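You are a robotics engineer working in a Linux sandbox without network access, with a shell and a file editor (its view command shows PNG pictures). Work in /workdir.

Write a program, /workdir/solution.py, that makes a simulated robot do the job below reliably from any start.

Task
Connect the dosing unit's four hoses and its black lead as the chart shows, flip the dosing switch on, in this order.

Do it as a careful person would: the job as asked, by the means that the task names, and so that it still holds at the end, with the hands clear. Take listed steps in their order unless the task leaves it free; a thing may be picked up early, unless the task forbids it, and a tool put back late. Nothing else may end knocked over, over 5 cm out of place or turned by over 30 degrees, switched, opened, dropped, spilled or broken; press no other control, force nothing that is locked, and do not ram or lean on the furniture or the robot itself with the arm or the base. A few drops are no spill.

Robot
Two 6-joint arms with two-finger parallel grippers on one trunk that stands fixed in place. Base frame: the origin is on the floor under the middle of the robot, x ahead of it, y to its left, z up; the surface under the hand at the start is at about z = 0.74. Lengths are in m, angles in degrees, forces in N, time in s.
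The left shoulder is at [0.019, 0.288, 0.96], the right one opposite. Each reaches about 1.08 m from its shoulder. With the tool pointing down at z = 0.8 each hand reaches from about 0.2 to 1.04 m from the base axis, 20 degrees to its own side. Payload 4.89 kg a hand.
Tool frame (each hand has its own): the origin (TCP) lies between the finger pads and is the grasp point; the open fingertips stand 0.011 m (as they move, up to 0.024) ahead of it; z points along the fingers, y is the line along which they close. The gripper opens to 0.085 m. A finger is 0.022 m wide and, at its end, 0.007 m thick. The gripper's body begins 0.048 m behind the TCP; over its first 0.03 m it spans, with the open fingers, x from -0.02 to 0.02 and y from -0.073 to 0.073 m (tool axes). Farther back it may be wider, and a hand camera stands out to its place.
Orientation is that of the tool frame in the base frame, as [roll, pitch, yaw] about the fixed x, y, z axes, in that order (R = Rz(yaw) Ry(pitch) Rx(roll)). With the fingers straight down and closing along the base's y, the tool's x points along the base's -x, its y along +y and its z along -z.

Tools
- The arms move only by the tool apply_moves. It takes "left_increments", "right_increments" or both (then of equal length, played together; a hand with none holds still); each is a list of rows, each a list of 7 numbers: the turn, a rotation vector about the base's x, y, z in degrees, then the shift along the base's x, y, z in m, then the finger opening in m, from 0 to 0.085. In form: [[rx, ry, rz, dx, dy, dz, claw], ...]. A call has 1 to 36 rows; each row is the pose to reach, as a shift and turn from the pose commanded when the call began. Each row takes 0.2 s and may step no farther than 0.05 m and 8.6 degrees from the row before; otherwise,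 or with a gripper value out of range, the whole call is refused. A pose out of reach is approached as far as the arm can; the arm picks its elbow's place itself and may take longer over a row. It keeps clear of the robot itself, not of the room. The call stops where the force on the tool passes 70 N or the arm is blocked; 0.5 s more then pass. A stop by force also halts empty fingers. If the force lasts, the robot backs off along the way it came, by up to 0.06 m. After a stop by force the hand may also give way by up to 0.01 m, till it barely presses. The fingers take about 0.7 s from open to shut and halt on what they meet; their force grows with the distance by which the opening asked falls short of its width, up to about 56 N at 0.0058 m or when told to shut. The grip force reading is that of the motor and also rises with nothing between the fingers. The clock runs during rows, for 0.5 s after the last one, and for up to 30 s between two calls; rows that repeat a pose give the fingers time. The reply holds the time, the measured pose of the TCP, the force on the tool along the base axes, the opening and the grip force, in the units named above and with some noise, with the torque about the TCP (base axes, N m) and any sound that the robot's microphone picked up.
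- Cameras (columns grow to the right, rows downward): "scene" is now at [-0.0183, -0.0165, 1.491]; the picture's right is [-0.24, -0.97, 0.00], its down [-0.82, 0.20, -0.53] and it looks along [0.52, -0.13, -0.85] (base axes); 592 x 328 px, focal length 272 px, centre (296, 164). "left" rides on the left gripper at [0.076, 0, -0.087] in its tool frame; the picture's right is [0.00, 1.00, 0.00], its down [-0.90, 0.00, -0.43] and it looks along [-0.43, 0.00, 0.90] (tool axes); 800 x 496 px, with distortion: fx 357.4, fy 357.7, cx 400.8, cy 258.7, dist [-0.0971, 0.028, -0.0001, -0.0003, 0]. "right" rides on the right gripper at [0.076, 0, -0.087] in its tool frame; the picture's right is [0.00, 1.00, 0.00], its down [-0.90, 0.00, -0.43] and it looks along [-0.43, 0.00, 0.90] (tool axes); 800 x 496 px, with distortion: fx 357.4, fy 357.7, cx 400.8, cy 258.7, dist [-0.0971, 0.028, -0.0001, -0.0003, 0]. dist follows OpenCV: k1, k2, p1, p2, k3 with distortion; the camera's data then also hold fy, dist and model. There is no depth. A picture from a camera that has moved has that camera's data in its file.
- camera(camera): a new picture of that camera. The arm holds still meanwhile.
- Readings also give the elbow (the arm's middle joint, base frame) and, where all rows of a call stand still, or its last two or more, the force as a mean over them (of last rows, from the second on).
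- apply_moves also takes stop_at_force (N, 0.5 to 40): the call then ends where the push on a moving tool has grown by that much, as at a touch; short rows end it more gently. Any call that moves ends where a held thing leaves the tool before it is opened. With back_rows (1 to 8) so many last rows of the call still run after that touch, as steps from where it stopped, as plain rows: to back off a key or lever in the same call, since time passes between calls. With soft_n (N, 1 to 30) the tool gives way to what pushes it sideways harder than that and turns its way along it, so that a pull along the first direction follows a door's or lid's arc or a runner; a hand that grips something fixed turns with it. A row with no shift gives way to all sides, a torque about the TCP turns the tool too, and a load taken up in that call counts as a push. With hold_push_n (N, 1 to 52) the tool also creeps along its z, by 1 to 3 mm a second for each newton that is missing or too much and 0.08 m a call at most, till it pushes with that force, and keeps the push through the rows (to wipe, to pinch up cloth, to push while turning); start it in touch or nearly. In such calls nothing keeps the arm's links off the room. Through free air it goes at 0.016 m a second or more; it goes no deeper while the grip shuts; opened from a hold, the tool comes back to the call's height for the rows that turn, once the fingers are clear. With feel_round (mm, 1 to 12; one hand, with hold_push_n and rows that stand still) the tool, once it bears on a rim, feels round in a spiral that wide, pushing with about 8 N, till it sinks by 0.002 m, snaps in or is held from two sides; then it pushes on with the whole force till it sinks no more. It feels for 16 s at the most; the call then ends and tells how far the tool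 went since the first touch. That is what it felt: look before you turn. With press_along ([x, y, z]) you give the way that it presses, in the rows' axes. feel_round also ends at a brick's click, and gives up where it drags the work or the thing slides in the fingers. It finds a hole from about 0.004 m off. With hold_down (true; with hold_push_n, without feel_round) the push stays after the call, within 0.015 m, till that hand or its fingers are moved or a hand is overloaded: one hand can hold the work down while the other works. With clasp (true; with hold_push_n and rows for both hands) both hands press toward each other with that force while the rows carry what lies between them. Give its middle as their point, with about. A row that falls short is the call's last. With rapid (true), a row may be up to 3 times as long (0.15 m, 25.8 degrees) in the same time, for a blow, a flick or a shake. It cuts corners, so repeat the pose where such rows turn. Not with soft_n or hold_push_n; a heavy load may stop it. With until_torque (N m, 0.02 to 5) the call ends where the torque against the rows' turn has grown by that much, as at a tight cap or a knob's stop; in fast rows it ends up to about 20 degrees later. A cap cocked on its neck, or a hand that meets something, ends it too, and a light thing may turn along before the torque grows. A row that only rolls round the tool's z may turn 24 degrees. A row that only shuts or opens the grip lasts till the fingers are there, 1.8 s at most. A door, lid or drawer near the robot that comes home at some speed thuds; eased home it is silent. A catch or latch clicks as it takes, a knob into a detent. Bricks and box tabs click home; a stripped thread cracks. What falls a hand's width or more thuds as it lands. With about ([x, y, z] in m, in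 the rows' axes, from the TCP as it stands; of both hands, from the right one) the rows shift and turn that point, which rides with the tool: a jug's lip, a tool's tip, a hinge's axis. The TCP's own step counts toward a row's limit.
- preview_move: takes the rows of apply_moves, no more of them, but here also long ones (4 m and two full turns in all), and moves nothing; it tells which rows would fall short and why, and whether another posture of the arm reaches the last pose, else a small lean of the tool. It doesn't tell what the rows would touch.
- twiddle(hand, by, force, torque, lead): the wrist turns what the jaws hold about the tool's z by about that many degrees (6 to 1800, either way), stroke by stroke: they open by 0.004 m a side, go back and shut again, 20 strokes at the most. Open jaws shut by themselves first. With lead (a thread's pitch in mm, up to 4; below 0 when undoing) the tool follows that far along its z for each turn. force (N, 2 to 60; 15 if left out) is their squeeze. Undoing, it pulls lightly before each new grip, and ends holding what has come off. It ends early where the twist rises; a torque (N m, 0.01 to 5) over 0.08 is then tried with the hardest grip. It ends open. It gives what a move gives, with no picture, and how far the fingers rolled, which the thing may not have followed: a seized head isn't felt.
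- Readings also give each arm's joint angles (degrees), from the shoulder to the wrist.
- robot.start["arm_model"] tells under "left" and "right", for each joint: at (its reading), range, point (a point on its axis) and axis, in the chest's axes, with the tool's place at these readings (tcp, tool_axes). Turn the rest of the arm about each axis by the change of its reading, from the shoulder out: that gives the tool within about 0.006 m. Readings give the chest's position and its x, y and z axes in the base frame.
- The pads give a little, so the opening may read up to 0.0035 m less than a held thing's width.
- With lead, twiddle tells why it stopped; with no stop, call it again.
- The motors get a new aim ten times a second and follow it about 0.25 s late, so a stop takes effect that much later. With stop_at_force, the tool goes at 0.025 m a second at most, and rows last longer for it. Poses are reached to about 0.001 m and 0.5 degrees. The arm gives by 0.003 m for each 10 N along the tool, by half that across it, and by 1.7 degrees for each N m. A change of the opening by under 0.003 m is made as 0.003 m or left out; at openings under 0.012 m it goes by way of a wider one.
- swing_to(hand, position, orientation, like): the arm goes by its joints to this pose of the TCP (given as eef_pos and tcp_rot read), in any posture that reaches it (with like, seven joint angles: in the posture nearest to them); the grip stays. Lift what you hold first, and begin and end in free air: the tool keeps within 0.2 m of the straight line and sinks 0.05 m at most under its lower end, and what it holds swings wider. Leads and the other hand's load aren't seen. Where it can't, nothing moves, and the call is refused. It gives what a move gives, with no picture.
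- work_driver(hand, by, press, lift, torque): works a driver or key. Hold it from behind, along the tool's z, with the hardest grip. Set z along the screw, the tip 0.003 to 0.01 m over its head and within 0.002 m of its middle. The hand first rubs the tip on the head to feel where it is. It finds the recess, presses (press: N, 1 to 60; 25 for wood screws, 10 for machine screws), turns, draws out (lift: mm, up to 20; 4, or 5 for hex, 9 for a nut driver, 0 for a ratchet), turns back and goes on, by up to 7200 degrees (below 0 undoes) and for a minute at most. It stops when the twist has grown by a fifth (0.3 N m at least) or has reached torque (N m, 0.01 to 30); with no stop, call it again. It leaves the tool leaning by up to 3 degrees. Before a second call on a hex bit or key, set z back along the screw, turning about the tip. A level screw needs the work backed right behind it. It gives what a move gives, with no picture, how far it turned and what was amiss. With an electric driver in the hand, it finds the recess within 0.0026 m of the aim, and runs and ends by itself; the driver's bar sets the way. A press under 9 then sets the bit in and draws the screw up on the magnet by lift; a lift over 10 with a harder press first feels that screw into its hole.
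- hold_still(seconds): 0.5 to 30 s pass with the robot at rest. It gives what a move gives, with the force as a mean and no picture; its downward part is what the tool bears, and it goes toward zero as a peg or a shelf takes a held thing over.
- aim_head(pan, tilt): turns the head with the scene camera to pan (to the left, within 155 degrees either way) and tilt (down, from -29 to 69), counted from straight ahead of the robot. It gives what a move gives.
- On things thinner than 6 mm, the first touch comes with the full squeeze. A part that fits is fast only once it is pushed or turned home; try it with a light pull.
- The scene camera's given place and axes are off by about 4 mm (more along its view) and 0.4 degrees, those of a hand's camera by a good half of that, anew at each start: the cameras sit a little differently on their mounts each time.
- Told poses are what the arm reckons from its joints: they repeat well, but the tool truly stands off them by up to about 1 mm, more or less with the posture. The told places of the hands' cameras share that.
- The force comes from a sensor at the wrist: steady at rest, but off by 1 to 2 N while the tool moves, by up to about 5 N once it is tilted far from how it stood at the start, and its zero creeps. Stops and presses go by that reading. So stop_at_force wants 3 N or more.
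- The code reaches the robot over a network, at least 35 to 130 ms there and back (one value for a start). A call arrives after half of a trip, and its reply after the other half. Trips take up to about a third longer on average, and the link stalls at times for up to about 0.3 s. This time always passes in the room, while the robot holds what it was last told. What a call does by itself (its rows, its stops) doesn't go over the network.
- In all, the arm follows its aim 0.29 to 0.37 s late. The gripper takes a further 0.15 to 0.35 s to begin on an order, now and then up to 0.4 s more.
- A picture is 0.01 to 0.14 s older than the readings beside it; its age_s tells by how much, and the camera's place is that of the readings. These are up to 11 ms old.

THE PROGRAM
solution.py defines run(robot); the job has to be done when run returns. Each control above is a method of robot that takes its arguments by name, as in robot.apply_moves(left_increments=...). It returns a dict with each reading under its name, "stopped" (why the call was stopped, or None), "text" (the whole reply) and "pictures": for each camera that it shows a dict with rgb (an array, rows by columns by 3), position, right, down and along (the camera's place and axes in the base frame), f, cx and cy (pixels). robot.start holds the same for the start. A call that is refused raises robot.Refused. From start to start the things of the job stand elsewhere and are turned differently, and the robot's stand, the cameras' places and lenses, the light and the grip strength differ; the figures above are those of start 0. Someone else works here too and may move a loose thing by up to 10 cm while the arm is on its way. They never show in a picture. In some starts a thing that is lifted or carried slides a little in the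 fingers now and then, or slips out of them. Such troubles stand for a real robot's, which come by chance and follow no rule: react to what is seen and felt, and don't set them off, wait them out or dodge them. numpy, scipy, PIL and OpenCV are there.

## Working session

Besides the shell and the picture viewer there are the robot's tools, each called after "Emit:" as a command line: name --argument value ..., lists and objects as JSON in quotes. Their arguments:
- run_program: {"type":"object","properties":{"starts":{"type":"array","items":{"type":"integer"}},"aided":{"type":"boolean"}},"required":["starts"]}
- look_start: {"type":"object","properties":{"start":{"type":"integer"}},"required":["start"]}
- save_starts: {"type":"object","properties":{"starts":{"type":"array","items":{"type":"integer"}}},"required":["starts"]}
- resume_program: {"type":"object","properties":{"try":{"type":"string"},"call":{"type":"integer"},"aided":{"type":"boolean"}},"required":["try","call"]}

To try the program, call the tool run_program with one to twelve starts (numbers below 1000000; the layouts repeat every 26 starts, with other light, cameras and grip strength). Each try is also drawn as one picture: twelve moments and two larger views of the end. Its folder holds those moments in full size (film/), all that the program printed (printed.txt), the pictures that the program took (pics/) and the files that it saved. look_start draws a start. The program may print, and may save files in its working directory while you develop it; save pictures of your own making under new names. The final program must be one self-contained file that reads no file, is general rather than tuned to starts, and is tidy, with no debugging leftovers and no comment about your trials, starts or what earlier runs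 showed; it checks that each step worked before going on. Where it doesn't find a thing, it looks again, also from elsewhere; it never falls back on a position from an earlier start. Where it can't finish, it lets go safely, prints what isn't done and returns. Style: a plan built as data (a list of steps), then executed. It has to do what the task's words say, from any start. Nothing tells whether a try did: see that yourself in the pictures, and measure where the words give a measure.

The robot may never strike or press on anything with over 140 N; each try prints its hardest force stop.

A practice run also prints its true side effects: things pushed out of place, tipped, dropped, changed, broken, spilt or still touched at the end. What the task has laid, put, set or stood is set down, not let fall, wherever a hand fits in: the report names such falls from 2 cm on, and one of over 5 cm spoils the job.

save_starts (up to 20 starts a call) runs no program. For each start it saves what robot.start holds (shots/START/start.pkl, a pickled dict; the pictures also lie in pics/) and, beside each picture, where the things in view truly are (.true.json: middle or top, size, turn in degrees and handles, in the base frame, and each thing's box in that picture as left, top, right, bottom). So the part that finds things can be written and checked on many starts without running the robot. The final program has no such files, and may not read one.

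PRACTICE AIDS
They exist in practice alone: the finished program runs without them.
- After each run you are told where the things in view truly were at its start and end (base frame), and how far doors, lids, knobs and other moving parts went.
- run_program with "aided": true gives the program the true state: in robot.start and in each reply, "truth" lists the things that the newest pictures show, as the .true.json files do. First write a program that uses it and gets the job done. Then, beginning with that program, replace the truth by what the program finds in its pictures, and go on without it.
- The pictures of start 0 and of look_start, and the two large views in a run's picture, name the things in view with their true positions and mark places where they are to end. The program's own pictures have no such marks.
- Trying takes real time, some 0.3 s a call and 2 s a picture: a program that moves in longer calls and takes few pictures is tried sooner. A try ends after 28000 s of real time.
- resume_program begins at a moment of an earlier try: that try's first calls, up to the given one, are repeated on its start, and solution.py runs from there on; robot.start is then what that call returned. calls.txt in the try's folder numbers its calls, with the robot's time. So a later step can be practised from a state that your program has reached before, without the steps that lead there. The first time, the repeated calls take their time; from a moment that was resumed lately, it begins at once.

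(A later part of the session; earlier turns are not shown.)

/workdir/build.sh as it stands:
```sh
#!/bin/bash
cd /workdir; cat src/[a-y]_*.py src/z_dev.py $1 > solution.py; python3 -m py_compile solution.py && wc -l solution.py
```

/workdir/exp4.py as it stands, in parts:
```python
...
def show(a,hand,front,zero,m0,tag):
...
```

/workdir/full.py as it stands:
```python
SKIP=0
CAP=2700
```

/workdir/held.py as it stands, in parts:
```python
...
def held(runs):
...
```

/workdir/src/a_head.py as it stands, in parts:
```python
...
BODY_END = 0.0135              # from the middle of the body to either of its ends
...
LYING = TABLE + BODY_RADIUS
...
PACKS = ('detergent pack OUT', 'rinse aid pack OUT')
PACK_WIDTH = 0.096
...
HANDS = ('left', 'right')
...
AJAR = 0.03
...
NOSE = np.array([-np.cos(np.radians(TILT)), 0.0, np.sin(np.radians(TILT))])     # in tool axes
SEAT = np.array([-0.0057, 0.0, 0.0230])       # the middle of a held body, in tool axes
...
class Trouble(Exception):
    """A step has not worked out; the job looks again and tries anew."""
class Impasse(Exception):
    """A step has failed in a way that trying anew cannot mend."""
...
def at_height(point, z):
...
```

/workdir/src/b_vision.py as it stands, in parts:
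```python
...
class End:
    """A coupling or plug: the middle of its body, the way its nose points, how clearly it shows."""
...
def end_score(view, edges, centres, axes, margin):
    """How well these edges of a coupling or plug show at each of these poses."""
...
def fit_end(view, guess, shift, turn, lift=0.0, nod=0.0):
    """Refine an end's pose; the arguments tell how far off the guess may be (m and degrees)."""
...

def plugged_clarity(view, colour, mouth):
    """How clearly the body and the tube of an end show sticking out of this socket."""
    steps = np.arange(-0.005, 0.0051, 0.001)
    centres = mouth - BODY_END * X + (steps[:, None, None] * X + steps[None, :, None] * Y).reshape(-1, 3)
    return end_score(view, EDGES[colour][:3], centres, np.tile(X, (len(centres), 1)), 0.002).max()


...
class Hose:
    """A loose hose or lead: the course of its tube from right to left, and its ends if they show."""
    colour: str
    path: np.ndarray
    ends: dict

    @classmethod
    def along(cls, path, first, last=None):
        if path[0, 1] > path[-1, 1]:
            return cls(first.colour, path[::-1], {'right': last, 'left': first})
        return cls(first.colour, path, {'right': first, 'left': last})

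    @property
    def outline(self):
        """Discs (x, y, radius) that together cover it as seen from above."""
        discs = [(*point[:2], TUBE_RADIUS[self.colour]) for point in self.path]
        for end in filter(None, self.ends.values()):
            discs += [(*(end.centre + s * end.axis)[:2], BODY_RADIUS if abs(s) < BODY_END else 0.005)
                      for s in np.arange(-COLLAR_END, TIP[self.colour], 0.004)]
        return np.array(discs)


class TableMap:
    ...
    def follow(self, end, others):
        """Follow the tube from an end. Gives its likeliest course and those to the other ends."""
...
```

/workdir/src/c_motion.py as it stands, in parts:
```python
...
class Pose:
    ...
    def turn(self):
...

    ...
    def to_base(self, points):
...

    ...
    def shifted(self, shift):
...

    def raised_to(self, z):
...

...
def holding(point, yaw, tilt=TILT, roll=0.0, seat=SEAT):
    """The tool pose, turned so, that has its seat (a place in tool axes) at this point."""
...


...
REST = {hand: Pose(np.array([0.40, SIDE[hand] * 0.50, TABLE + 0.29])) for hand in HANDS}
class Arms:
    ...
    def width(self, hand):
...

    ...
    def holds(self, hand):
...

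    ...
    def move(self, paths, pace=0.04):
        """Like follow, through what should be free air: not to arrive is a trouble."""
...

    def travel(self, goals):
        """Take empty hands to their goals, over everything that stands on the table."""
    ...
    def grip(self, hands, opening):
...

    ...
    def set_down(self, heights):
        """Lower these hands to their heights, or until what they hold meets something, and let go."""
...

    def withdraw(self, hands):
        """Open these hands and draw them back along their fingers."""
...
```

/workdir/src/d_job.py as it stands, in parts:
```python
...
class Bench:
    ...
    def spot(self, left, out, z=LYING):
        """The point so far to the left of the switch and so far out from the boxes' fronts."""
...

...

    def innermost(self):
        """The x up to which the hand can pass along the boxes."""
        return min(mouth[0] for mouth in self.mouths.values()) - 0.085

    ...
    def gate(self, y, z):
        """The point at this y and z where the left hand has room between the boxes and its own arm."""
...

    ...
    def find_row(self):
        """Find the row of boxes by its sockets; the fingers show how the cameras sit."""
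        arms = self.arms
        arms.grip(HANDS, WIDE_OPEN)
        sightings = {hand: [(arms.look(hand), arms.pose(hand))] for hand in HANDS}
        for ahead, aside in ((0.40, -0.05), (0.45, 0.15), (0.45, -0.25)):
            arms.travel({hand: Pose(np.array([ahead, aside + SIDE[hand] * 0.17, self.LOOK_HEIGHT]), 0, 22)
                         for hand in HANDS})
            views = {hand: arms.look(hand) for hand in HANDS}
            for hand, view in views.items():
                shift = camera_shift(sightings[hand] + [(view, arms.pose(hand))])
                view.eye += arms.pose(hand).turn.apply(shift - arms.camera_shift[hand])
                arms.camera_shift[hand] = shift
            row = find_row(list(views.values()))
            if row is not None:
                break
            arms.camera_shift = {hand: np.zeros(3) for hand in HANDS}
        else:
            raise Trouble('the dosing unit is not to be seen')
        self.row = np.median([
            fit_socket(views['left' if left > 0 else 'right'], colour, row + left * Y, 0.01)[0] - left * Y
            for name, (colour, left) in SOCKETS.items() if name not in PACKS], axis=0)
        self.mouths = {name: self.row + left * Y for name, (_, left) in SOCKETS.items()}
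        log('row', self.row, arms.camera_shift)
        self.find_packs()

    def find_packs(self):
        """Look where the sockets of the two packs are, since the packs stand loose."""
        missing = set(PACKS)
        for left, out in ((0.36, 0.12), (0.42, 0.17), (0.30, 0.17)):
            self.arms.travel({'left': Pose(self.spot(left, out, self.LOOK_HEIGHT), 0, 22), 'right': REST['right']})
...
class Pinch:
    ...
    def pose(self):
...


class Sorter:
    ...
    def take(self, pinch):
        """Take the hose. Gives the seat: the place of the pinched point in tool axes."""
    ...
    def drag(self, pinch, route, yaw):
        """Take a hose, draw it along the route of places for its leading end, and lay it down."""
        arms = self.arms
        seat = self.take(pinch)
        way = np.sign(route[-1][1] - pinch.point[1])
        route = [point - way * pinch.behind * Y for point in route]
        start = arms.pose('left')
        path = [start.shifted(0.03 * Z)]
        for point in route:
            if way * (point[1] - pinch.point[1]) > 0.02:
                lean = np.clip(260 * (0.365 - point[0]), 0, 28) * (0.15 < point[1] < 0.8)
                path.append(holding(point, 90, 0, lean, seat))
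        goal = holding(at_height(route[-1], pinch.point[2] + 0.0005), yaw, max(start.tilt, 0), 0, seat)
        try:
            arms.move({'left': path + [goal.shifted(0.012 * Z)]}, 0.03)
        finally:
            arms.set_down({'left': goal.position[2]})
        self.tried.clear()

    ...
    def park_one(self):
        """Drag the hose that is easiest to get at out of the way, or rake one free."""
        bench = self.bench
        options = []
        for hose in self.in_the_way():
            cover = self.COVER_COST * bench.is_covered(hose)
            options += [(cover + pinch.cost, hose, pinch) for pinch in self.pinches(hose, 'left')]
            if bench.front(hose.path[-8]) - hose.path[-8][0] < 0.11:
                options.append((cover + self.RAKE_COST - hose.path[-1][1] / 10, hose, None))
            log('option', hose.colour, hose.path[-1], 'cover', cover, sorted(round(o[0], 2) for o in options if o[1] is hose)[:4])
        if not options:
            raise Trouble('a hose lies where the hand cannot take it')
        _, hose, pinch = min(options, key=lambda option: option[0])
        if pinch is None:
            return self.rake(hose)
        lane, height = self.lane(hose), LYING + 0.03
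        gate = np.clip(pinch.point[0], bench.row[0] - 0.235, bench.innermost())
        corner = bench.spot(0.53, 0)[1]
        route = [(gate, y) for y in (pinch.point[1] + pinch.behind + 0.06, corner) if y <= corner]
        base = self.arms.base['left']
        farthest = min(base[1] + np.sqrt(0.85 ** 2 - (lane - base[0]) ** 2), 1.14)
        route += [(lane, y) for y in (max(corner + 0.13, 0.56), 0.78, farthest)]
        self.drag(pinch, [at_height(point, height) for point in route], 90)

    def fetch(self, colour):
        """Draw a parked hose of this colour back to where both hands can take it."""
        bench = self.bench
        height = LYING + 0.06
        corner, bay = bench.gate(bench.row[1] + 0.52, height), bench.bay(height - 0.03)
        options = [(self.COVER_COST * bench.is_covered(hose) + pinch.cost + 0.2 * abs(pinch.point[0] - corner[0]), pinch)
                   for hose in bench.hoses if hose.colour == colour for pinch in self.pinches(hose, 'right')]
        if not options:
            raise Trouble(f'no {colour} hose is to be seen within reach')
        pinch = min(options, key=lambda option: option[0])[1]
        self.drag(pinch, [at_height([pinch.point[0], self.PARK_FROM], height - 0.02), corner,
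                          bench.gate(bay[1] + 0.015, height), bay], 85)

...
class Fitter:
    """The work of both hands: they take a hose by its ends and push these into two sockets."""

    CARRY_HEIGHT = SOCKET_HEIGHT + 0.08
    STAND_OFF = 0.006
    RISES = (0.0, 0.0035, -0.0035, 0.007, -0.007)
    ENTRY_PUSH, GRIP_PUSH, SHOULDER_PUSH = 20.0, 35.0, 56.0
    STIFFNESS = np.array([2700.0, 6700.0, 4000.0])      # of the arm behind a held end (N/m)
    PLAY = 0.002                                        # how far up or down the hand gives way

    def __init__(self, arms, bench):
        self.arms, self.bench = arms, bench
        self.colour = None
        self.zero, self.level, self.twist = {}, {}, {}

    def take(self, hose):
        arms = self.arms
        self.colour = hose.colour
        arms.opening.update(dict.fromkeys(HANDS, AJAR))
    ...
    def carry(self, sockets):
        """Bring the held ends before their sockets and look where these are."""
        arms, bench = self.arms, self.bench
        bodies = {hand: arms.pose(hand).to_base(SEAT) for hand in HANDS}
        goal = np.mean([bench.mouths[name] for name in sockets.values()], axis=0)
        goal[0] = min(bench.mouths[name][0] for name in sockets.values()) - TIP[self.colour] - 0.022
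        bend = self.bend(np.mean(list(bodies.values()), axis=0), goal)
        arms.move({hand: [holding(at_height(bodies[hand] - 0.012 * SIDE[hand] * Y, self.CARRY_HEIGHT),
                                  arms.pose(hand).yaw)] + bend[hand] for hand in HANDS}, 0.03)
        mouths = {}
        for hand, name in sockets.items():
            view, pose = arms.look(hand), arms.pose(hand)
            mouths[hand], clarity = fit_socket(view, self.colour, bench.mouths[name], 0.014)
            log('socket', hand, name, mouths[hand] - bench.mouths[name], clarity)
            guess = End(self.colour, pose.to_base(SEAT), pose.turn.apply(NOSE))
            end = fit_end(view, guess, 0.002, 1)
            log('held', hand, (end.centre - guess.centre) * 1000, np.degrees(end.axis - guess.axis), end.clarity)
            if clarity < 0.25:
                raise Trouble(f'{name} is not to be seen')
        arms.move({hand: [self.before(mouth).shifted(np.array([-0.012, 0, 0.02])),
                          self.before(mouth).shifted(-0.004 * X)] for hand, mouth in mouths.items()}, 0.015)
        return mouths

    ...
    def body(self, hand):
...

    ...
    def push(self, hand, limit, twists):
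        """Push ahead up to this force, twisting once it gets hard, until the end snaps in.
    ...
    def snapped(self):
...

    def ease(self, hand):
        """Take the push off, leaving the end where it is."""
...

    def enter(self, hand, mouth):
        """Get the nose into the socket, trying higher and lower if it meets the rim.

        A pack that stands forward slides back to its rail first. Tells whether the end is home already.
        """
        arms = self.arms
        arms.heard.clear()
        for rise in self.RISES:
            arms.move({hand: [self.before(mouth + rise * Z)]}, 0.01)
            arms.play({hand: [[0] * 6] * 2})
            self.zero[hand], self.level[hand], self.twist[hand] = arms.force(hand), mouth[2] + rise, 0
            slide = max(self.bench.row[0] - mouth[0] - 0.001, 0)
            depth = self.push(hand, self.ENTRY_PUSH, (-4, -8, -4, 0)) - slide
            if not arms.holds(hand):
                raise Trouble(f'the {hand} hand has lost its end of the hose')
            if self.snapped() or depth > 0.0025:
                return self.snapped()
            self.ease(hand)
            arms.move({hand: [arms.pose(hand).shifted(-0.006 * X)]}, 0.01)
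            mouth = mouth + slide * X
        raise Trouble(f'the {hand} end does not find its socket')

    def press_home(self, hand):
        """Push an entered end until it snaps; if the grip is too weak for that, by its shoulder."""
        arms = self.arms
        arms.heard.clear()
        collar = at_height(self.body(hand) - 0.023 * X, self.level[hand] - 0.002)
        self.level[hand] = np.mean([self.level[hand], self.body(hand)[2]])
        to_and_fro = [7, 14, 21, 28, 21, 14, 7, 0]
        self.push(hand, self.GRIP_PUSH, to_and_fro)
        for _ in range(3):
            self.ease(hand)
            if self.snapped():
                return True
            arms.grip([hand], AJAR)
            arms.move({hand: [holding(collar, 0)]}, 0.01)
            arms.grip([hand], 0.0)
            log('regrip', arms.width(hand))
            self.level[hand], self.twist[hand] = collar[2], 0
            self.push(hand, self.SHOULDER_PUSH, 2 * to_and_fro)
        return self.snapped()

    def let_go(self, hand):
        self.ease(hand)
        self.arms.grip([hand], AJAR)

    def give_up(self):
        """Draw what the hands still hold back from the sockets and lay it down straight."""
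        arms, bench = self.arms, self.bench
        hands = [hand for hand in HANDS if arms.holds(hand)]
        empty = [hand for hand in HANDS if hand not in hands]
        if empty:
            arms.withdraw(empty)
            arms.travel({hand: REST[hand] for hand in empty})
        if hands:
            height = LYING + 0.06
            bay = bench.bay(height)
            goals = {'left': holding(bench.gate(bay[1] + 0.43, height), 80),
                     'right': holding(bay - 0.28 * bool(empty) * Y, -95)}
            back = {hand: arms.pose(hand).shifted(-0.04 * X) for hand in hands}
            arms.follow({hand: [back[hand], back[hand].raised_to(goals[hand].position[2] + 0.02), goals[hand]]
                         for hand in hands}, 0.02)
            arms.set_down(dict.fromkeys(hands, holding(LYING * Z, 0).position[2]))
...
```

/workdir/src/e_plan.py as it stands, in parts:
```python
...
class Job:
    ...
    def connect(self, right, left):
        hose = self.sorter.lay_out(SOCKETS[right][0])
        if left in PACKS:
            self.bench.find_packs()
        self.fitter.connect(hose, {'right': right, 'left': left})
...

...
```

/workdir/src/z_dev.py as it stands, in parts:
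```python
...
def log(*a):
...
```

```bash
cd /workdir && cp -r src src_026 && python3 - <<'EOF'
def sub(p, old, new):
    s=open(p).read(); assert s.count(old)==1, (p, s.count(old), old); open(p,'w').write(s.replace(old,new))

sub('src/b_vision.py', '''def plugged_clarity(''', '''def held_pitch(view, colour, pose):
    """How far a held end has turned up or down in the fingers (degrees), from where its rims show."""
    rims = [('black', 1, -0.012, 0.0083, (-40, -20, 0, 20, 40))]
    if colour == 'black':
        rims += [('white', -1, BODY_END, 0.0078, (-60, -45, -30, -8, 0, 8, 30, 45, 60))]
    else:
        rims += [(colour, 1, -0.021, 0.0035, (-30, 0, 30)), (colour, 1, BODY_END, 0.0078, (-10, 0, 10)),
                 ('white', 1, -0.012, 0.0047, (-50, -25, 0, 25, 50))]
    edges = [(layer, 1, 0, np.array([(s, radius, radius, angle, 0, way) for angle in angles]).T)
             for layer, way, s, radius, angles in rims]
    pitches, slides = (values.reshape(-1, 1) for values in
                       np.meshgrid(np.arange(-25, 36), np.arange(-0.008, 0.0081, 0.0005)))
    axes = pose.turn.apply(Rotation.from_euler('y', pitches, degrees=True).apply(NOSE))
    scores = end_score(view, edges, pose.to_base(SEAT) + slides * axes, axes, 0.0008)
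    return pitches[scores > scores.max() - 0.03].mean()


def plugged_clarity(''')

p='src/d_job.py'
sub(p, '''        self.find_packs()

    def find_packs(self):
        """Look where the sockets of the two packs are, since the packs stand loose."""
        missing = set(PACKS)
''', '''        self.find_packs(PACKS)

    def find_packs(self, names):
        """Look where these sockets of the packs are, since the packs stand loose."""
        missing = set(names)
''')
sub(p, '''        """Take a hose, draw it along the route of places for its leading end, and lay it down."""
        arms = self.arms
        seat = self.take(pinch)
        way = np.sign(route[-1][1] - pinch.point[1])
        route = [point - way * pinch.behind * Y for point in route]
        start = arms.pose('left')
        path = [start.shifted(0.03 * Z)]
        for point in route:
            if way * (point[1] - pinch.point[1]) > 0.02:
                lean = np.clip(260 * (0.365 - point[0]), 0, 28) * (0.15 < point[1] < 0.8)
                path.append(holding(point, 90, 0, lean, seat))
        goal = holding(at_height(route[-1], pinch.point[2] + 0.0005), yaw, max(start.tilt, 0), 0, seat)
''', '''        """Take a hose, draw it along the route until its leading end is at the last place, and lay it down."""
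        arms = self.arms
        seat = self.take(pinch)
        way = np.sign(route[-1][1] - pinch.point[1])
        last = route[-1] - way * pinch.behind * Y
        start = arms.pose('left')
        path = [start.shifted(0.03 * Z)]
        for point in route[:-1] + [last]:
            if way * pinch.point[1] + 0.02 < way * point[1] <= way * last[1]:
                lean = np.clip(260 * (0.365 - point[0]), 0, 28) * (0.15 < point[1] < 0.8)
                path.append(holding(point, 90, 0, lean, seat))
        goal = holding(at_height(last, pinch.point[2] + 0.0005), yaw, max(start.tilt, 0), 0, seat)
''')
sub(p, '''        corner = bench.spot(0.53, 0)[1]
        route = [(gate, y) for y in (pinch.point[1] + pinch.behind + 0.06, corner) if y <= corner]
''', '''        corner = bench.corner
        route = [(gate, y) for y in (pinch.point[1] + 0.06, corner) if y <= corner]
''')
sub(p, '''bench.gate(bench.row[1] + 0.52, height)''', '''bench.gate(bench.corner, height)''')
sub(p, '''    def innermost(self):''', '''    @property
    def corner(self):
        """The y at which the hand has passed the last box."""
        return max(self.mouths[name][1] for name in PACKS) + PACK_WIDTH / 2 + 0.08

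    def innermost(self):''')
sub(p, '''            guess = End(self.colour, pose.to_base(SEAT), pose.turn.apply(NOSE))
            end = fit_end(view, guess, 0.002, 1)
            log('held', hand, (end.centre - guess.centre) * 1000, np.degrees(end.axis - guess.axis), end.clarity)
            if clarity < 0.25:
                raise Trouble(f'{name} is not to be seen')
''', '''            log('held', hand, held_pitch(view, self.colour, pose))
            if clarity < 0.25:
                raise Trouble(f'{name} is not to be seen')
            if abs(held_pitch(view, self.colour, pose)) > self.ASKEW + 1.5 * self.retakes:
                self.retakes += 1
                raise Trouble(f'an end has turned in the {hand} fingers')
''')
sub(p, '''    PLAY = 0.002                                        # how far up or down the hand gives way
''', '''    PLAY = 0.002                                        # how far up or down the hand gives way
    ASKEW = 6.0                                         # an end turned more than this is taken anew
''')
sub(p, '''        self.colour = None
        self.zero''', '''        self.colour = None
        self.retakes = 0
        self.zero''')
sub(p, '''        """Bring the held ends before their sockets and look where these are."""''',
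       '''        """Bring the held ends before their sockets; look where these are and how the ends sit."""''')
sub(p, '''        A pack that stands forward slides back to its rail first. Tells whether the end is home already.
''', '''        A pack that stands forward slides back to its rail first.
''')
sub(p, '''            if self.snapped() or depth > 0.0025:
                return self.snapped()
''', '''            if self.snapped() or depth > 0.0025:
                return
''')
s=open(p).read()
i=s.index('    def press_home(self, hand):')
s=s[:i]+'''    def press_home(self, hand):
        """Push an entered end until it snaps; if the grip is too weak for that, by its shoulder."""
        arms = self.arms
        collar = at_height(self.body(hand) - 0.023 * X, self.level[hand] - 0.002)
        self.level[hand] = np.mean([self.level[hand], self.body(hand)[2]])
        to_and_fro = [7, 14, 21, 28, 21, 14, 7, 0]
        self.push(hand, self.GRIP_PUSH, to_and_fro)
        for _ in range(3):
            self.ease(hand)
            if self.snapped() or not arms.holds(hand):
                return
            arms.grip([hand], AJAR)
            arms.move({hand: [holding(collar, 0)]}, 0.01)
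            arms.grip([hand], 0.0)
            log('regrip', arms.width(hand))
            self.level[hand], self.twist[hand] = collar[2], 0
            self.push(hand, self.SHOULDER_PUSH, 2 * to_and_fro)

    def plug_in(self, hand, name, mouth):
        self.enter(hand, mouth)
        fault(self, hand, name)
        if not self.snapped():
            self.press_home(hand)
        self.ease(hand)
        if self.snapped():
            return
        if name in PACKS and self.arms.holds(hand):
            self.arms.withdraw(HANDS)
            raise Impasse(f'the end in {name} sticks halfway, and a pull would drag the pack along')
        raise Trouble(f'the end for {name} does not click home')

    def give_up(self):
        """Draw what the hands still hold out of the sockets and lay it down straight."""
        arms, bench = self.arms, self.bench
        empty = [hand for hand in HANDS if not arms.holds(hand)]
        if empty:
            arms.withdraw(empty)
            arms.travel({hand: REST[hand] for hand in empty})
        hands = [hand for hand in HANDS if hand not in empty]
        if not hands:
            return
        if not arms.follow({hand: [arms.pose(hand).shifted(-0.04 * X)] for hand in hands}, 0.004):
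            return arms.withdraw(hands)
        height = LYING + 0.06
        bay = bench.bay(height)
        goals = {'left': holding(bench.gate(bay[1] + 0.43, height), 80),
                 'right': holding(bay - 0.28 * bool(empty) * Y, -95)}
        arms.follow({hand: [arms.pose(hand).raised_to(goals[hand].position[2] + 0.02), goals[hand]]
                     for hand in hands}, 0.02)
        arms.set_down(dict.fromkeys(hands, holding(LYING * Z, 0).position[2]))

    def connect(self, hose, sockets):
        """The right hand keeps hold of its end until the left one is home too, so that it can be undone."""
        self.take(hose)
        try:
            mouths = self.carry(sockets)
            for hand in ('right', 'left'):
                self.plug_in(hand, sockets[hand], mouths[hand])
        except Trouble:
            self.give_up()
            raise
        self.arms.withdraw(HANDS)
        self.bench.loose[hose.colour] -= 1
        self.retakes = 0
'''
open(p,'w').write(s)
sub('src/e_plan.py','self.bench.find_packs()','self.bench.find_packs([left])')
open('src/z_dev.py','a').write('''_F = set()
def fault(fitter, hand, name):
    pass
''')
EOF
cat > t16.py <<'EOF'
from t13 import *
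H=held(sorted(glob.glob('runs/026*'))); t=time.time()
print([round(held_pitch(v,c,pose)) for v,pose,c in map(sample,H)], time.time()-t)
EOF
python3 t16.py; grep -h "pop" runs/*/log.txt runs/*/printed.txt 2>/dev/null | cut -c1-220 | head
```

```text
[-2, -1, -2, 0, -1, 0, -1, -4, -1, 0, -1, 0, -2, 0, -2, -18, -2, -2, -1, -2, -2, -1, -2, -2, 1, -1, -2, -2, -2, -2, -1, -2, -1, -2, 0, -3, -1, -2, -2, -1, -1, -2, -2, -2, 0, 0, -2, -2, -2, -2, -2, -2, -2, -2, 1, -2, -2, -3, 0, -2, -1, -3, -1, -2, 0, 0, -4, 0, -2, -1, -1, -1, -2, -2, -2, 1, 0, 1, 0, -3, 0, -2, -10, -8, 1, 1, -1, 0, -1, -2, -1, -2, -2, -2, -2, -2, -4, -2, -2, -2, 1, 0, -2, -2, -2, -1, -2, -1, -2, -2, 0, 1] 4.4712700843811035
      out 13.0:15 13.0:2 13.0:-12 12.9:-27 8.5:-23 -6.3:-1 ['heard: pop'] 0.0163
      out 13.9:16 13.9:1 13.5:-13 13.4:-28 -0.7:1 -6.1:-0 ['heard: pop'] 0.0163
      out 13.4:14 13.5:-2 13.5:-20 11.4:-29 -2.3:-0 -7.7:-0 ['heard: pop'] 0.0163
      out 13.8:15 13.8:4 13.7:-11 13.6:-25 10.0:-29 -5.6:0 ['heard: pop'] 0.0163
      out 13.8:15 13.7:1 13.8:-14 12.6:-21 -1.1:-0 -5.9:-0 ['heard: pop'] 0.0163
      out 13.5:7 13.5:-8 13.4:-24 0.3:-1 -4.9:-1 ['heard: pop'] 0.0163
      out 13.4:4 13.4:-11 12.5:-22 -0.4:0 -5.7:-0 ['heard: pop'] 0.0163
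      out 14.1:12 14.0:-0 13.7:-15 11.1:-21 -0.7:-0 -6.3:1 ['heard: pop'] 0.0163
      out 14.0:11 13.9:0 13.9:-16 11.7:-22 -1.4:-0 -6.6:-0 ['heard: pop'] 0.0163
      out 14.1:14 14.1:1 13.9:-12 12.3:-21 -1.0:0 -5.9:-0 ['heard: pop'] 0.0163
```

```bash
cd /workdir && python3 - <<'EOF'
def sub(p, old, new):
    s=open(p).read(); assert s.count(old)==1, (p, s.count(old), old); open(p,'w').write(s.replace(old,new))
p='src/d_job.py'
s=open(p).read()
i=s.index('    def give_up(self):')
s=s[:i]+'''    def draw_out(self):
        """Draw both hands straight back. Tells whether the right one has brought its end along."""
        arms = self.arms
        width = arms.width('right')
        free = arms.follow({hand: [arms.pose(hand).shifted(-0.04 * X)] for hand in HANDS}, 0.004)
        return free and arms.width('right') > max(width - 0.002, 0.007)

    def lay_back(self):
        """Lay what the hands still hold down straight before the boxes."""
        arms, bench = self.arms, self.bench
        empty = [hand for hand in HANDS if not arms.holds(hand)]
        if empty:
            arms.withdraw(empty)
            arms.travel({hand: REST[hand] for hand in empty})
        hands = [hand for hand in HANDS if hand not in empty]
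        if hands:
            height = LYING + 0.06
            bay = bench.bay(height)
            goals = {'left': holding(bench.gate(bay[1] + 0.43, height), 80),
                     'right': holding(bay - 0.28 * bool(empty) * Y, -95)}
            arms.follow({hand: [arms.pose(hand).raised_to(goals[hand].position[2] + 0.02), goals[hand]]
                         for hand in hands}, 0.02)
            arms.set_down(dict.fromkeys(hands, holding(LYING * Z, 0).position[2]))

    def connect(self, hose, sockets):
        """The right hand keeps hold of its end until the left one is home too, so that it can be undone."""
        self.take(hose)
        plugged = False
        try:
            mouths = self.carry(sockets)
            self.plug_in('right', sockets['right'], mouths['right'])
            plugged = True
            self.plug_in('left', sockets['left'], mouths['left'])
        except Trouble as trouble:
            if not self.draw_out() and plugged:
                raise Impasse(f'{trouble}, and the other end does not come out again') from trouble
            self.lay_back()
            raise
        self.arms.withdraw(HANDS)
        self.bench.loose[hose.colour] -= 1
        self.retakes = 0
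'''
open(p,'w').write(s)
sub(p,'''        self.enter(hand, mouth)
        fault(self, hand, name)
''','''        fault(self, hand, name)
        self.enter(hand, mouth)
''')
sub('src/z_dev.py','''def fault(fitter, hand, name):
    pass
''','''def fault(fitter, hand, name):
    if not FAULTS: return
    k = sum(fitter.bench.loose.values())
    seed = int(abs(fitter.arms.robot.start['left_eef_pos'][0]) * 1e4) + int(fitter.arms.robot.start['pictures']['left']['f'] * 100)
    mode = (seed + k) % 4      # 0: left drops, 1: left fails holding, 2: right drops, 3: none
    if k in _F or mode == 3 or hand != ('right' if mode == 2 else 'left'): return
    _F.add(k)
    log('FAULT', mode, hand, name)
    if mode == 1: raise Trouble('injected')
    fitter.arms.grip([hand], AJAR); fitter.arms.grip([hand], 0.0)
''')
EOF
echo "SKIP=0
CAP=4200
FAULTS=True" > full.py; ./build.sh full.py
```

```text
1453 solution.py
```

Emit:
run_program --starts '[39,54,55,56,58,61,62,63]'

```text
start 39: the program ran to its end; ended at 1331 s after 704 calls; force stops 0; side effects: none; picture: runs/027_start39/film.png
truly, at the start (base frame, m): red hose middle [0.489, -0.062, 0.744]; red coupling middle [0.474, 0.171, 0.748], turned 4.0 degrees; red coupling middle [0.503, -0.295, 0.748], turned -177.0 degrees; blue hose middle [0.523, 0.033, 0.744]; blue coupling middle [0.523, 0.267, 0.748], turned 0.0 degrees; blue coupling middle [0.52, -0.2, 0.748], turned 9.0 degrees; red hose middle [0.368, -0.046, 0.744]; red coupling middle [0.319, 0.182, 0.748], turned 12.0 degrees; red coupling middle [0.417, -0.275, 0.748], turned -168.0 degrees; blue hose middle [0.463, -0.17, 0.744]; blue coupling middle [0.438, 0.062, 0.748], turned 6.0 degrees; blue coupling middle [0.489, -0.402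, 0.748], turned -174.0 degrees; black lead middle [0.314, -0.189, 0.744]; black plug middle [0.321, 0.053, 0.748], turned 178.0 degrees; black plug middle [0.306, -0.43, 0.748], turned -2.0 degrees; dosing switch middle [0.616, -0.214, 0.857], turned to 0.0 degrees (shut 0.0, open 90.0)
truly, at the end (base frame, m): red hose middle [0.429, 0.102, 0.765]; red coupling middle [0.544, 0.196, 0.785], turned 86.0 degrees; red coupling middle [0.543, -0.005, 0.784], turned -97.0 degrees; blue hose middle [0.43, -0.007, 0.763]; blue coupling middle [0.544, 0.095, 0.785], turned -88.0 degrees; blue coupling middle [0.543, -0.11, 0.785], turned -91.0 degrees; red hose middle [0.436, -0.181, 0.761]; red coupling middle [0.543, -0.053, 0.785], turned -87.0 degrees; red coupling middle [0.543, -0.305, 0.785], turned -92.0 degrees; blue hose middle [0.429, -0.255, 0.762]; blue coupling middle [0.543, -0.158, 0.785], turned -81.0 degrees; blue coupling middle [0.543, -0.36, 0.785], turned -95.0 degrees; black lead middle [0.433, -0.309, 0.765]; black plug middle [0.551, -0.214, 0.785], turned -87.0 degrees; black plug middle [0.552, -0.415, 0.785], turned -91.0 degrees; dosing switch middle [0.615, -0.213, 0.857], turned to 89.3 degrees (shut 0.0, open 90.0)
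truly, parts that move: dosing switch turns from 0 (shut) to 90 (open) degrees: 0 at the start, 0 to 89.3 on the way, 89.3 at the end
The hoses and the lead are connected and the dosing switch is on.

start 54: the program ran to its end; ended at 1191 s after 559 calls; force stops 0; side effects: dose blue hose a on the floor; picture: runs/027_start54/film.png
truly, at the start (base frame, m): red hose middle [0.454, 0.062, 0.744]; red coupling middle [0.456, 0.295, 0.748], turned 0.0 degrees; red coupling middle [0.451, -0.172, 0.748], turned 179.0 degrees; blue hose middle [0.34, 0.079, 0.744]; blue coupling middle [0.343, 0.313, 0.748], turned 0.0 degrees; blue coupling middle [0.336, -0.154, 0.748], turned 8.0 degrees; red hose middle [0.315, 0.011, 0.744]; red coupling middle [0.304, 0.245, 0.748], turned 3.0 degrees; red coupling middle [0.327, -0.222, 0.748], turned -178.0 degrees; blue hose middle [0.368, -0.084, 0.744]; blue coupling middle [0.414, 0.145, 0.748], turned -11.0 degrees; blue coupling middle [0.323, -0.313, 0.748], turned 168.0 degrees; black lead middle [0.253, 0.026, 0.744]; black plug middle [0.249, 0.267, 0.748], turned -179.0 degrees; black plug middle [0.256, -0.216, 0.748], turned 1.0 degrees; dosing switch middle [0.566, -0.114, 0.857], turned to 0.0 degrees (shut 0.0, open 90.0)
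truly, at the end (base frame, m): red hose middle [0.562, 0.87, 0.744]; red coupling middle [0.547, 0.637, 0.749], turned 176.0 degrees; blue hose middle [0.161, -0.229, 0.026]; blue coupling middle [0.08, -0.446, 0.009], turned -21.0 degrees; red hose middle [0.386, -0.083, 0.761]; red coupling middle [0.493, 0.047, 0.784], turned -85.0 degrees; red coupling middle [0.493, -0.205, 0.784], turned 103.0 degrees; blue hose middle [0.379, -0.158, 0.765]; blue coupling middle [0.493, -0.058, 0.785], turned -87.0 degrees; blue coupling middle [0.493, -0.26, 0.786], turned -83.0 degrees; dosing switch middle [0.566, -0.114, 0.857], turned to 0.0 degrees (shut 0.0, open 90.0); detergent pack middle [0.565, 0.296, 0.822], turned -90.0 degrees; trap lid middle [0.635, -0.585, 0.756], turned 180.0 degrees; rinse aid pack middle [0.564, 0.195, 0.822], turned -90.0 degrees
truly, parts that move: dosing switch turns from 0 (shut) to 90 (open) degrees: 0 at the start, 0 to 0 on the way, 0 at the end
Stopped, since no blue hose is to be seen within reach. Not done: rinse aid pack to rinse aid IN; detergent pack to detergent IN; probe lead from the unit to the injector; see that all ends sit in their sockets; turn the dosing switch on; take the hands clear

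start 55: the program ran to its end; ended at 1298 s after 599 calls; force stops 12, the hardest at 80 N; side effects: dose blue hose a is still touched; dose blue hose is still touched; picture: runs/027_start55/film.png
truly, at the start (base frame, m): red hose middle [0.46, 0.009, 0.744]; red coupling middle [0.462, 0.242, 0.748], turned 0.0 degrees; red coupling middle [0.458, -0.225, 0.748], turned 179.0 degrees; blue hose middle [0.433, 0.076, 0.744]; blue coupling middle [0.42, 0.31, 0.748], turned 3.0 degrees; blue coupling middle [0.442, -0.157, 0.748], turned 92.0 degrees; red hose middle [0.373, -0.006, 0.744]; red coupling middle [0.395, 0.226, 0.748], turned -6.0 degrees; red coupling middle [0.353, -0.239, 0.748], turned 174.0 degrees; blue hose middle [0.41, -0.127, 0.746]; blue coupling middle [0.489, 0.088, 0.749], turned 161.0 degrees; blue coupling middle [0.386, -0.357, 0.748], turned -1.0 degrees; black lead middle [0.266, 0.05, 0.744]; black plug middle [0.276, 0.292, 0.748], turned 177.0 degrees; black plug middle [0.255, -0.191, 0.748], turned -2.0 degrees; dosing switch middle [0.566, -0.114, 0.857], turned to 0.0 degrees (shut 0.0, open 90.0)
truly, at the end (base frame, m): red hose middle [0.563, 0.867, 0.745]; red coupling middle [0.57, 1.1, 0.75], turned -71.0 degrees; red coupling middle [0.548, 0.634, 0.75], turned -101.0 degrees; blue hose middle [0.352, 0.257, 0.744]; blue coupling middle [0.425, 0.479, 0.749], turned -19.0 degrees; blue coupling middle [0.287, 0.033, 0.748], turned 167.0 degrees; red hose middle [0.386, -0.083, 0.761]; red coupling middle [0.493, 0.046, 0.784], turned -80.0 degrees; red coupling middle [0.493, -0.205, 0.784], turned -94.0 degrees; blue hose middle [0.26, -0.224, 0.795]; blue coupling middle [0.029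, -0.204, 0.808], turned 49.0 degrees; blue coupling middle [0.49, -0.26, 0.785], turned -84.0 degrees; black plug middle [0.325, 0.669, 0.749], turned 0.0 degrees; dosing switch middle [0.566, -0.114, 0.857], turned to 0.0 degrees (shut 0.0, open 90.0); detergent pack middle [0.565, 0.296, 0.822], turned -90.0 degrees; trap lid middle [0.635, -0.585, 0.756], turned 180.0 degrees
truly, parts that move: dosing switch turns from 0 (shut) to 90 (open) degrees: 0 at the start, 0 to 0 on the way, 0 at the end
Stopped, since an end has turned in the left fingers. Not done: rinse aid OUT to injector RINSE; rinse aid pack to rinse aid IN; detergent pack to detergent IN; probe lead from the unit to the injector; see that all ends sit in their sockets; turn the dosing switch on; take the hands clear

start 56: the program ran to its end; ended at 1844 s after 852 calls; force stops 2, the hardest at 102 N; side effects: dose probe lead a is still touched; dose probe lead is still touched; picture: runs/027_start56/film.png
truly, at the start (base frame, m): red hose middle [0.451, 0.14, 0.744]; red coupling middle [0.458, 0.371, 0.748], turned -7.0 degrees; red coupling middle [0.46, -0.093, 0.748], turned -179.0 degrees; blue hose middle [0.438, 0.039, 0.746]; blue coupling middle [0.491, 0.261, 0.749], turned -48.0 degrees; blue coupling middle [0.474, -0.183, 0.748], turned -154.0 degrees; red hose middle [0.288, 0.066, 0.746]; red coupling middle [0.321, 0.298, 0.749], turned 174.0 degrees; red coupling middle [0.255, -0.165, 0.749], turned -12.0 degrees; blue hose middle [0.416, -0.121, 0.744]; blue coupling middle [0.412, 0.113, 0.748], turned 2.0 degrees; blue coupling middle [0.424, -0.354, 0.748], turned -177.0 degrees; black lead middle [0.285, -0.052, 0.744]; black plug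 middle [0.238, 0.184, 0.748], turned -173.0 degrees; black plug middle [0.331, -0.289, 0.748], turned 6.0 degrees; dosing switch middle [0.566, -0.114, 0.857], turned to 0.0 degrees (shut 0.0, open 90.0)
truly, at the end (base frame, m): red hose middle [0.386, 0.225, 0.774]; red coupling middle [0.494, 0.296, 0.785], turned -91.0 degrees; red coupling middle [0.493, 0.096, 0.785], turned -94.0 degrees; blue hose middle [0.38, -0.158, 0.762]; blue coupling middle [0.493, -0.057, 0.785], turned -76.0 degrees; blue coupling middle [0.493, -0.26, 0.785], turned -92.0 degrees; red hose middle [0.391, -0.069, 0.764]; red coupling middle [0.493, 0.047, 0.785], turned 90.0 degrees; red coupling middle [0.493, -0.204, 0.785], turned 88.0 degrees; blue hose middle [0.396, 0.125, 0.798]; blue coupling middle [0.487, 0.199, 0.784], turned 99.0 degrees; blue coupling middle [0.493, -0.009, 0.785], turned -89.0 degrees; black lead middle [0.397, 0.585, 0.893]; black plug middle [0.415, 0.528, 1.037], turned -173.0 degrees; black plug middle [0.452, 0.535, 0.749], turned 33.0 degrees; dosing switch middle [0.566, -0.114, 0.857], turned to 0.0 degrees (shut 0.0, open 90.0)
truly, parts that move: dosing switch turns from 0 (shut) to 90 (open) degrees: 0 at the start, 0 to 0 on the way, 0 at the end
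Stopped, since an end of a black hose is no longer where it lay. Not done: probe lead from the unit to the injector; see that all ends sit in their sockets; turn the dosing switch on; take the hands clear

start 58: the program ran to its end; ended at 1015 s after 553 calls; force stops 0; side effects: none; picture: runs/027_start58/film.png
truly, at the start (base frame, m): red hose middle [0.453, 0.128, 0.744]; red coupling middle [0.427, 0.36, 0.748], turned 7.0 degrees; red coupling middle [0.479, -0.105, 0.748], turned -174.0 degrees; blue hose middle [0.332, 0.047, 0.744]; blue coupling middle [0.31, 0.279, 0.748], turned 17.0 degrees; blue coupling middle [0.342, -0.186, 0.748], turned 9.0 degrees; red hose middle [0.305, -0.091, 0.744]; red coupling middle [0.272, 0.14, 0.748], turned -171.0 degrees; red coupling middle [0.319, -0.324, 0.748], turned 11.0 degrees; blue hose middle [0.387, 0.018, 0.744]; blue coupling middle [0.396, 0.252, 0.748], turned -2.0 degrees; blue coupling middle [0.379, -0.215, 0.748], turned 178.0 degrees; black lead middle [0.261, -0.039, 0.744]; black plug middle [0.26, 0.202, 0.748], turned 5.0 degrees; black plug middle [0.26, -0.281, 0.748], turned 2.0 degrees; dosing switch middle [0.566, -0.114, 0.857], turned to 0.0 degrees (shut 0.0, open 90.0)
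truly, at the end (base frame, m): red hose middle [0.379, 0.2, 0.764]; red coupling middle [0.494, 0.295, 0.785], turned -88.0 degrees; red coupling middle [0.493, 0.095, 0.785], turned -93.0 degrees; blue hose middle [0.38, -0.159, 0.761]; blue coupling middle [0.493, -0.058, 0.785], turned -87.0 degrees; blue coupling middle [0.493, -0.26, 0.784], turned -93.0 degrees; red hose middle [0.386, -0.081, 0.761]; red coupling middle [0.493, 0.047, 0.784], turned -86.0 degrees; red coupling middle [0.493, -0.205, 0.785], turned -92.0 degrees; blue hose middle [0.38, 0.096, 0.762]; blue coupling middle [0.494, 0.194, 0.785], turned -85.0 degrees; blue coupling middle [0.493, -0.01, 0.785], turned -96.0 degrees; black lead middle [0.378, -0.215, 0.763]; black plug middle [0.501, -0.114, 0.785], turned -90.0 degrees; black plug middle [0.5, -0.315, 0.785], turned -90.0 degrees; dosing switch middle [0.565, -0.113, 0.857], turned to 89.8 degrees (shut 0.0, open 90.0)
truly, parts that move: dosing switch turns from 0 (shut) to 90 (open) degrees: 0 at the start, 0 to 89.8 on the way, 89.8 at the end
The hoses and the lead are connected and the dosing switch is on.

start 61: the program ran to its end; ended at 1300 s after 678 calls; force stops 0; side effects: none; picture: runs/027_start61/film.png
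truly, at the start (base frame, m): red hose middle [0.498, 0.072, 0.747]; red coupling middle [0.52, 0.304, 0.749], turned -18.0 degrees; red coupling middle [0.467, -0.159, 0.749], turned -179.0 degrees; blue hose middle [0.517, 0.145, 0.744]; blue coupling middle [0.499, 0.378, 0.748], turned 6.0 degrees; blue coupling middle [0.53, -0.088, 0.748], turned 175.0 degrees; red hose middle [0.373, 0.023, 0.744]; red coupling middle [0.378, 0.256, 0.748], turned -1.0 degrees; red coupling middle [0.384, -0.209, 0.748], turned -174.0 degrees; blue hose middle [0.479, -0.004, 0.744]; blue coupling middle [0.458, 0.228, 0.748], turned 5.0 degrees; blue coupling middle [0.501, -0.237, 0.748], turned -176.0 degrees; black lead middle [0.347, -0.05, 0.744]; black plug middle [0.333, 0.191, 0.748], turned -177.0 degrees; black plug middle [0.361, -0.291, 0.748], turned 6.0 degrees; dosing switch middle [0.616, -0.064, 0.857], turned to 0.0 degrees (shut 0.0, open 90.0)
truly, at the end (base frame, m): red hose middle [0.436, -0.026, 0.763]; red coupling middle [0.543, 0.097, 0.785], turned -87.0 degrees; red coupling middle [0.543, -0.155, 0.785], turned -92.0 degrees; blue hose middle [0.43, -0.109, 0.764]; blue coupling middle [0.543, -0.008, 0.785], turned -82.0 degrees; blue coupling middle [0.543, -0.21, 0.785], turned -93.0 degrees; red hose middle [0.429, 0.241, 0.764]; red coupling middle [0.544, 0.345, 0.785], turned -87.0 degrees; red coupling middle [0.543, 0.145, 0.785], turned -93.0 degrees; blue hose middle [0.43, 0.145, 0.762]; blue coupling middle [0.544, 0.244, 0.784], turned -86.0 degrees; blue coupling middle [0.543, 0.04, 0.785], turned -92.0 degrees; black lead middle [0.428, -0.166, 0.764]; black plug middle [0.55, -0.064, 0.785], turned -89.0 degrees; black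 plug middle [0.551, -0.265, 0.785], turned -92.0 degrees; dosing switch middle [0.615, -0.063, 0.857], turned to 90.0 degrees (shut 0.0, open 90.0)
truly, parts that move: dosing switch turns from 0 (shut) to 90 (open) degrees: 0 at the start, 0 to 90 on the way, 90 at the end
The hoses and the lead are connected and the dosing switch is on.

start 62: the program ran to its end; ended at 1023 s after 542 calls; force stops 0; side effects: none; picture: runs/027_start62/film.png
truly, at the start (base frame, m): red hose middle [0.387, 0.008, 0.744]; red coupling middle [0.386, 0.242, 0.748], turned 0.0 degrees; red coupling middle [0.376, -0.225, 0.748], turned 175.0 degrees; blue hose middle [0.351, 0.107, 0.745]; blue coupling middle [0.353, 0.341, 0.748], turned 1.0 degrees; blue coupling middle [0.324, -0.124, 0.749], turned 173.0 degrees; red hose middle [0.335, -0.107, 0.744]; red coupling middle [0.313, 0.126, 0.748], turned 7.0 degrees; red coupling middle [0.359, -0.339, 0.748], turned -175.0 degrees; blue hose middle [0.427, -0.07, 0.744]; blue coupling middle [0.397, 0.161, 0.748], turned -174.0 degrees; blue coupling middle [0.458, -0.302, 0.748], turned -174.0 degrees; black lead middle [0.254, -0.09, 0.744]; black plug middle [0.254, 0.151, 0.748], turned 180.0 degrees; black plug middle [0.254, -0.332, 0.748], turned 0.0 degrees; dosing switch middle [0.566, -0.114, 0.857], turned to 0.0 degrees (shut 0.0, open 90.0)
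truly, at the end (base frame, m): red hose middle [0.379, 0.2, 0.763]; red coupling middle [0.494, 0.296, 0.784], turned -84.0 degrees; red coupling middle [0.493, 0.095, 0.785], turned -92.0 degrees; blue hose middle [0.38, -0.164, 0.761]; blue coupling middle [0.493, -0.058, 0.785], turned -89.0 degrees; blue coupling middle [0.493, -0.26, 0.785], turned -93.0 degrees; red hose middle [0.386, -0.08, 0.762]; red coupling middle [0.493, 0.047, 0.785], turned -83.0 degrees; red coupling middle [0.493, -0.205, 0.785], turned -92.0 degrees; blue hose middle [0.38, 0.096, 0.762]; blue coupling middle [0.494, 0.195, 0.784], turned -82.0 degrees; blue coupling middle [0.493, -0.01, 0.785], turned -91.0 degrees; black lead middle [0.379, -0.216, 0.763]; black plug middle [0.501, -0.114, 0.785], turned -89.0 degrees; black plug middle [0.502, -0.315, 0.785], turned -91.0 degrees; dosing switch middle [0.565, -0.113, 0.857], turned to 89.0 degrees (shut 0.0, open 90.0)
truly, parts that move: dosing switch turns from 0 (shut) to 90 (open) degrees: 0 at the start, 0 to 89 on the way, 89 at the end
The hoses and the lead are connected and the dosing switch is on.

start 63: the program ran to its end; ended at 1401 s after 689 calls; force stops 0; side effects: none; picture: runs/027_start63/film.png
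truly, at the start (base frame, m): red hose middle [0.445, 0.172, 0.745]; red coupling middle [0.448, 0.406, 0.749], turned -180.0 degrees; red coupling middle [0.426, -0.06, 0.749], turned -55.0 degrees; blue hose middle [0.422, 0.074, 0.746]; blue coupling middle [0.346, 0.296, 0.749], turned -88.0 degrees; blue coupling middle [0.489, -0.149, 0.748], turned 17.0 degrees; red hose middle [0.371, 0.11, 0.744]; red coupling middle [0.423, 0.337, 0.748], turned -15.0 degrees; red coupling middle [0.337, -0.121, 0.748], turned 172.0 degrees; blue hose middle [0.415, -0.055, 0.746]; blue coupling middle [0.477, 0.168, 0.749], turned -78.0 degrees; blue coupling middle [0.391, -0.286, 0.749], turned 178.0 degrees; black lead middle [0.263, 0.006, 0.744]; black plug middle [0.261, 0.247, 0.748], turned -180.0 degrees; black plug middle [0.264, -0.236, 0.748], turned 0.0 degrees; dosing switch middle [0.566, -0.064, 0.857], turned to 0.0 degrees (shut 0.0, open 90.0)
truly, at the end (base frame, m): red hose middle [0.379, 0.252, 0.764]; red coupling middle [0.494, 0.346, 0.785], turned -7.0 degrees; red coupling middle [0.493, 0.145, 0.785], turned -92.0 degrees; blue hose middle [0.381, 0.141, 0.762]; blue coupling middle [0.494, 0.245, 0.785], turned -77.0 degrees; blue coupling middle [0.492, 0.04, 0.785], turned 106.0 degrees; red hose middle [0.386, -0.029, 0.761]; red coupling middle [0.493, 0.097, 0.785], turned -71.0 degrees; red coupling middle [0.493, -0.155, 0.785], turned -93.0 degrees; blue hose middle [0.382, -0.097, 0.763]; blue coupling middle [0.493, -0.008, 0.784], turned 80.0 degrees; blue coupling middle [0.493, -0.21, 0.785], turned -93.0 degrees; black lead middle [0.379, -0.166, 0.762]; black plug middle [0.501, -0.064, 0.785], turned -88.0 degrees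; black plug middle [0.501, -0.265, 0.785], turned -92.0 degrees; dosing switch middle [0.565, -0.063, 0.857], turned to 89.8 degrees (shut 0.0, open 90.0)
truly, parts that move: dosing switch turns from 0 (shut) to 90 (open) degrees: 0 at the start, 0 to 89.8 on the way, 89.8 at the end
The hoses and the lead are connected and the dosing switch is on.
```

```bash
cd /workdir; for s in 39 54 55 56 58 61 62 63; do echo "== $s"; grep -E '^(TROUBLE|DONE|FAULT|CONNECTED)|left the tool' runs/027_start$s/log.txt | sed -E 's/^(#[0-9]+).*\((left|right) hand\): the held.*/\1 SLIP \2/; s/(sent|injected|hose|fingers|lay|reach|home|socket) .*\|.*/\1/' | cut -c1-70 | uniq -c | awk '{$1=($1>1?$1"x":""); printf "%s; ", $0}'; echo; done
```

```text
== 39
 FAULT 0 left detergent OUT;  TROUBLE the left hand has lost its end of the hose;  CONNECTED injector WASH;  #222 SLIP right;  TROUBLE the left hand did not get where it was sent;  CONNECTED injector RINSE;  FAULT 2 right rinse aid IN;  TROUBLE the right hand has lost its end of the hose;  CONNECTED rinse aid IN;  FAULT 1 left detergent pack OUT;  TROUBLE injected;  CONNECTED detergent IN;  FAULT 0 left unit PROBE;  TROUBLE the left hand has lost its end of the hose;  CONNECTED injector PROBE;  DONE 704 1330.7 2030 125; 
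== 54
 FAULT 1 left detergent OUT;  TROUBLE injected;  #157 SLIP right;  TROUBLE the left hand did not get where it was sent;  CONNECTED injector WASH;  FAULT 0 left rinse aid OUT;  TROUBLE the left hand has lost its end of the hose;  CONNECTED injector RINSE; 8x TROUBLE no blue hose; 
== 55
 FAULT 1 left detergent OUT;  TROUBLE injected;  CONNECTED injector WASH;  TROUBLE an end has turned in the right fingers;  TROUBLE an end has turned in the left fingers;  #406 SLIP left; 3x TROUBLE the right hand did not get where it was sent;  #526 SLIP right;  TROUBLE the left hand did not get where it was sent;  TROUBLE the right hand did not get where it was sent;  TROUBLE an end has turned in the left fingers; 
== 56
 TROUBLE an end of a black hose;  TROUBLE something is in the way of the left fingers;  TROUBLE the left fingers; 3x TROUBLE something is in the way of the left fingers;  FAULT 0 left detergent OUT;  TROUBLE the left hand has lost its end of the hose;  CONNECTED injector WASH;  CONNECTED injector RINSE;  TROUBLE an end has turned in the right fingers;  TROUBLE an end has turned in the left fingers;  FAULT 2 right rinse aid IN;  TROUBLE the right hand has lost its end of the hose;  #474 SLIP left;  TROUBLE the left hand did not get where it was sent;  CONNECTED rinse aid IN;  FAULT 1 left detergent pack OUT;  TROUBLE injected;  CONNECTED detergent IN;  FAULT 0 left unit PROBE;  TROUBLE the left hand has lost its end of the hose;  TROUBLE the left hand did not get where it was sent; 2x TROUBLE an end of a black hose;  #818 SLIP left;  TROUBLE something is in the way of the left fingers;  TROUBLE the right hand did not get where it was sent; 2x TROUBLE an end of a black hose; 
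== 58
 FAULT 2 right injector WASH;  TROUBLE the right hand has lost its end of the hose;  CONNECTED injector WASH;  FAULT 1 left rinse aid OUT;  TROUBLE injected;  CONNECTED injector RINSE;  FAULT 0 left rinse aid pack OUT;  TROUBLE the left hand has lost its end of the hose;  CONNECTED rinse aid IN;  CONNECTED detergent IN;  FAULT 2 right injector PROBE;  TROUBLE the right hand has lost its end of the hose;  CONNECTED injector PROBE;  DONE 553 1015.1 1576 98; 
== 61
6x TROUBLE something is in the way of the left fingers;  FAULT 2 right injector WASH;  TROUBLE the right hand has lost its end of the hose;  CONNECTED injector WASH;  FAULT 1 left rinse aid OUT;  TROUBLE injected;  CONNECTED injector RINSE;  FAULT 0 left rinse aid pack OUT;  TROUBLE the left hand has lost its end of the hose;  #428 SLIP left;  TROUBLE the left hand did not get where it was sent;  CONNECTED rinse aid IN;  CONNECTED detergent IN;  FAULT 2 right injector PROBE;  TROUBLE the right hand has lost its end of the hose;  CONNECTED injector PROBE;  DONE 678 1299.7 1932 161; 
== 62
 CONNECTED injector WASH;  FAULT 2 right injector RINSE;  TROUBLE the right hand has lost its end of the hose;  CONNECTED injector RINSE;  FAULT 1 left rinse aid pack OUT;  TROUBLE injected;  CONNECTED rinse aid IN;  FAULT 0 left detergent pack OUT;  TROUBLE the left hand has lost its end of the hose;  CONNECTED detergent IN;  CONNECTED injector PROBE;  DONE 542 1023.0 1526 109; 
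== 63
2x TROUBLE something is in the way of the left fingers;  FAULT 1 left detergent OUT;  TROUBLE injected;  CONNECTED injector WASH;  FAULT 0 left rinse aid OUT;  TROUBLE the left hand has lost its end of the hose;  CONNECTED injector RINSE;  CONNECTED rinse aid IN;  FAULT 2 right detergent IN;  TROUBLE the right hand has lost its end of the hose; 2x TROUBLE an end of a red hose;  CONNECTED detergent IN;  FAULT 1 left unit PROBE;  TROUBLE injected;  CONNECTED injector PROBE;  DONE 689 1401.4 2067 213; 
```

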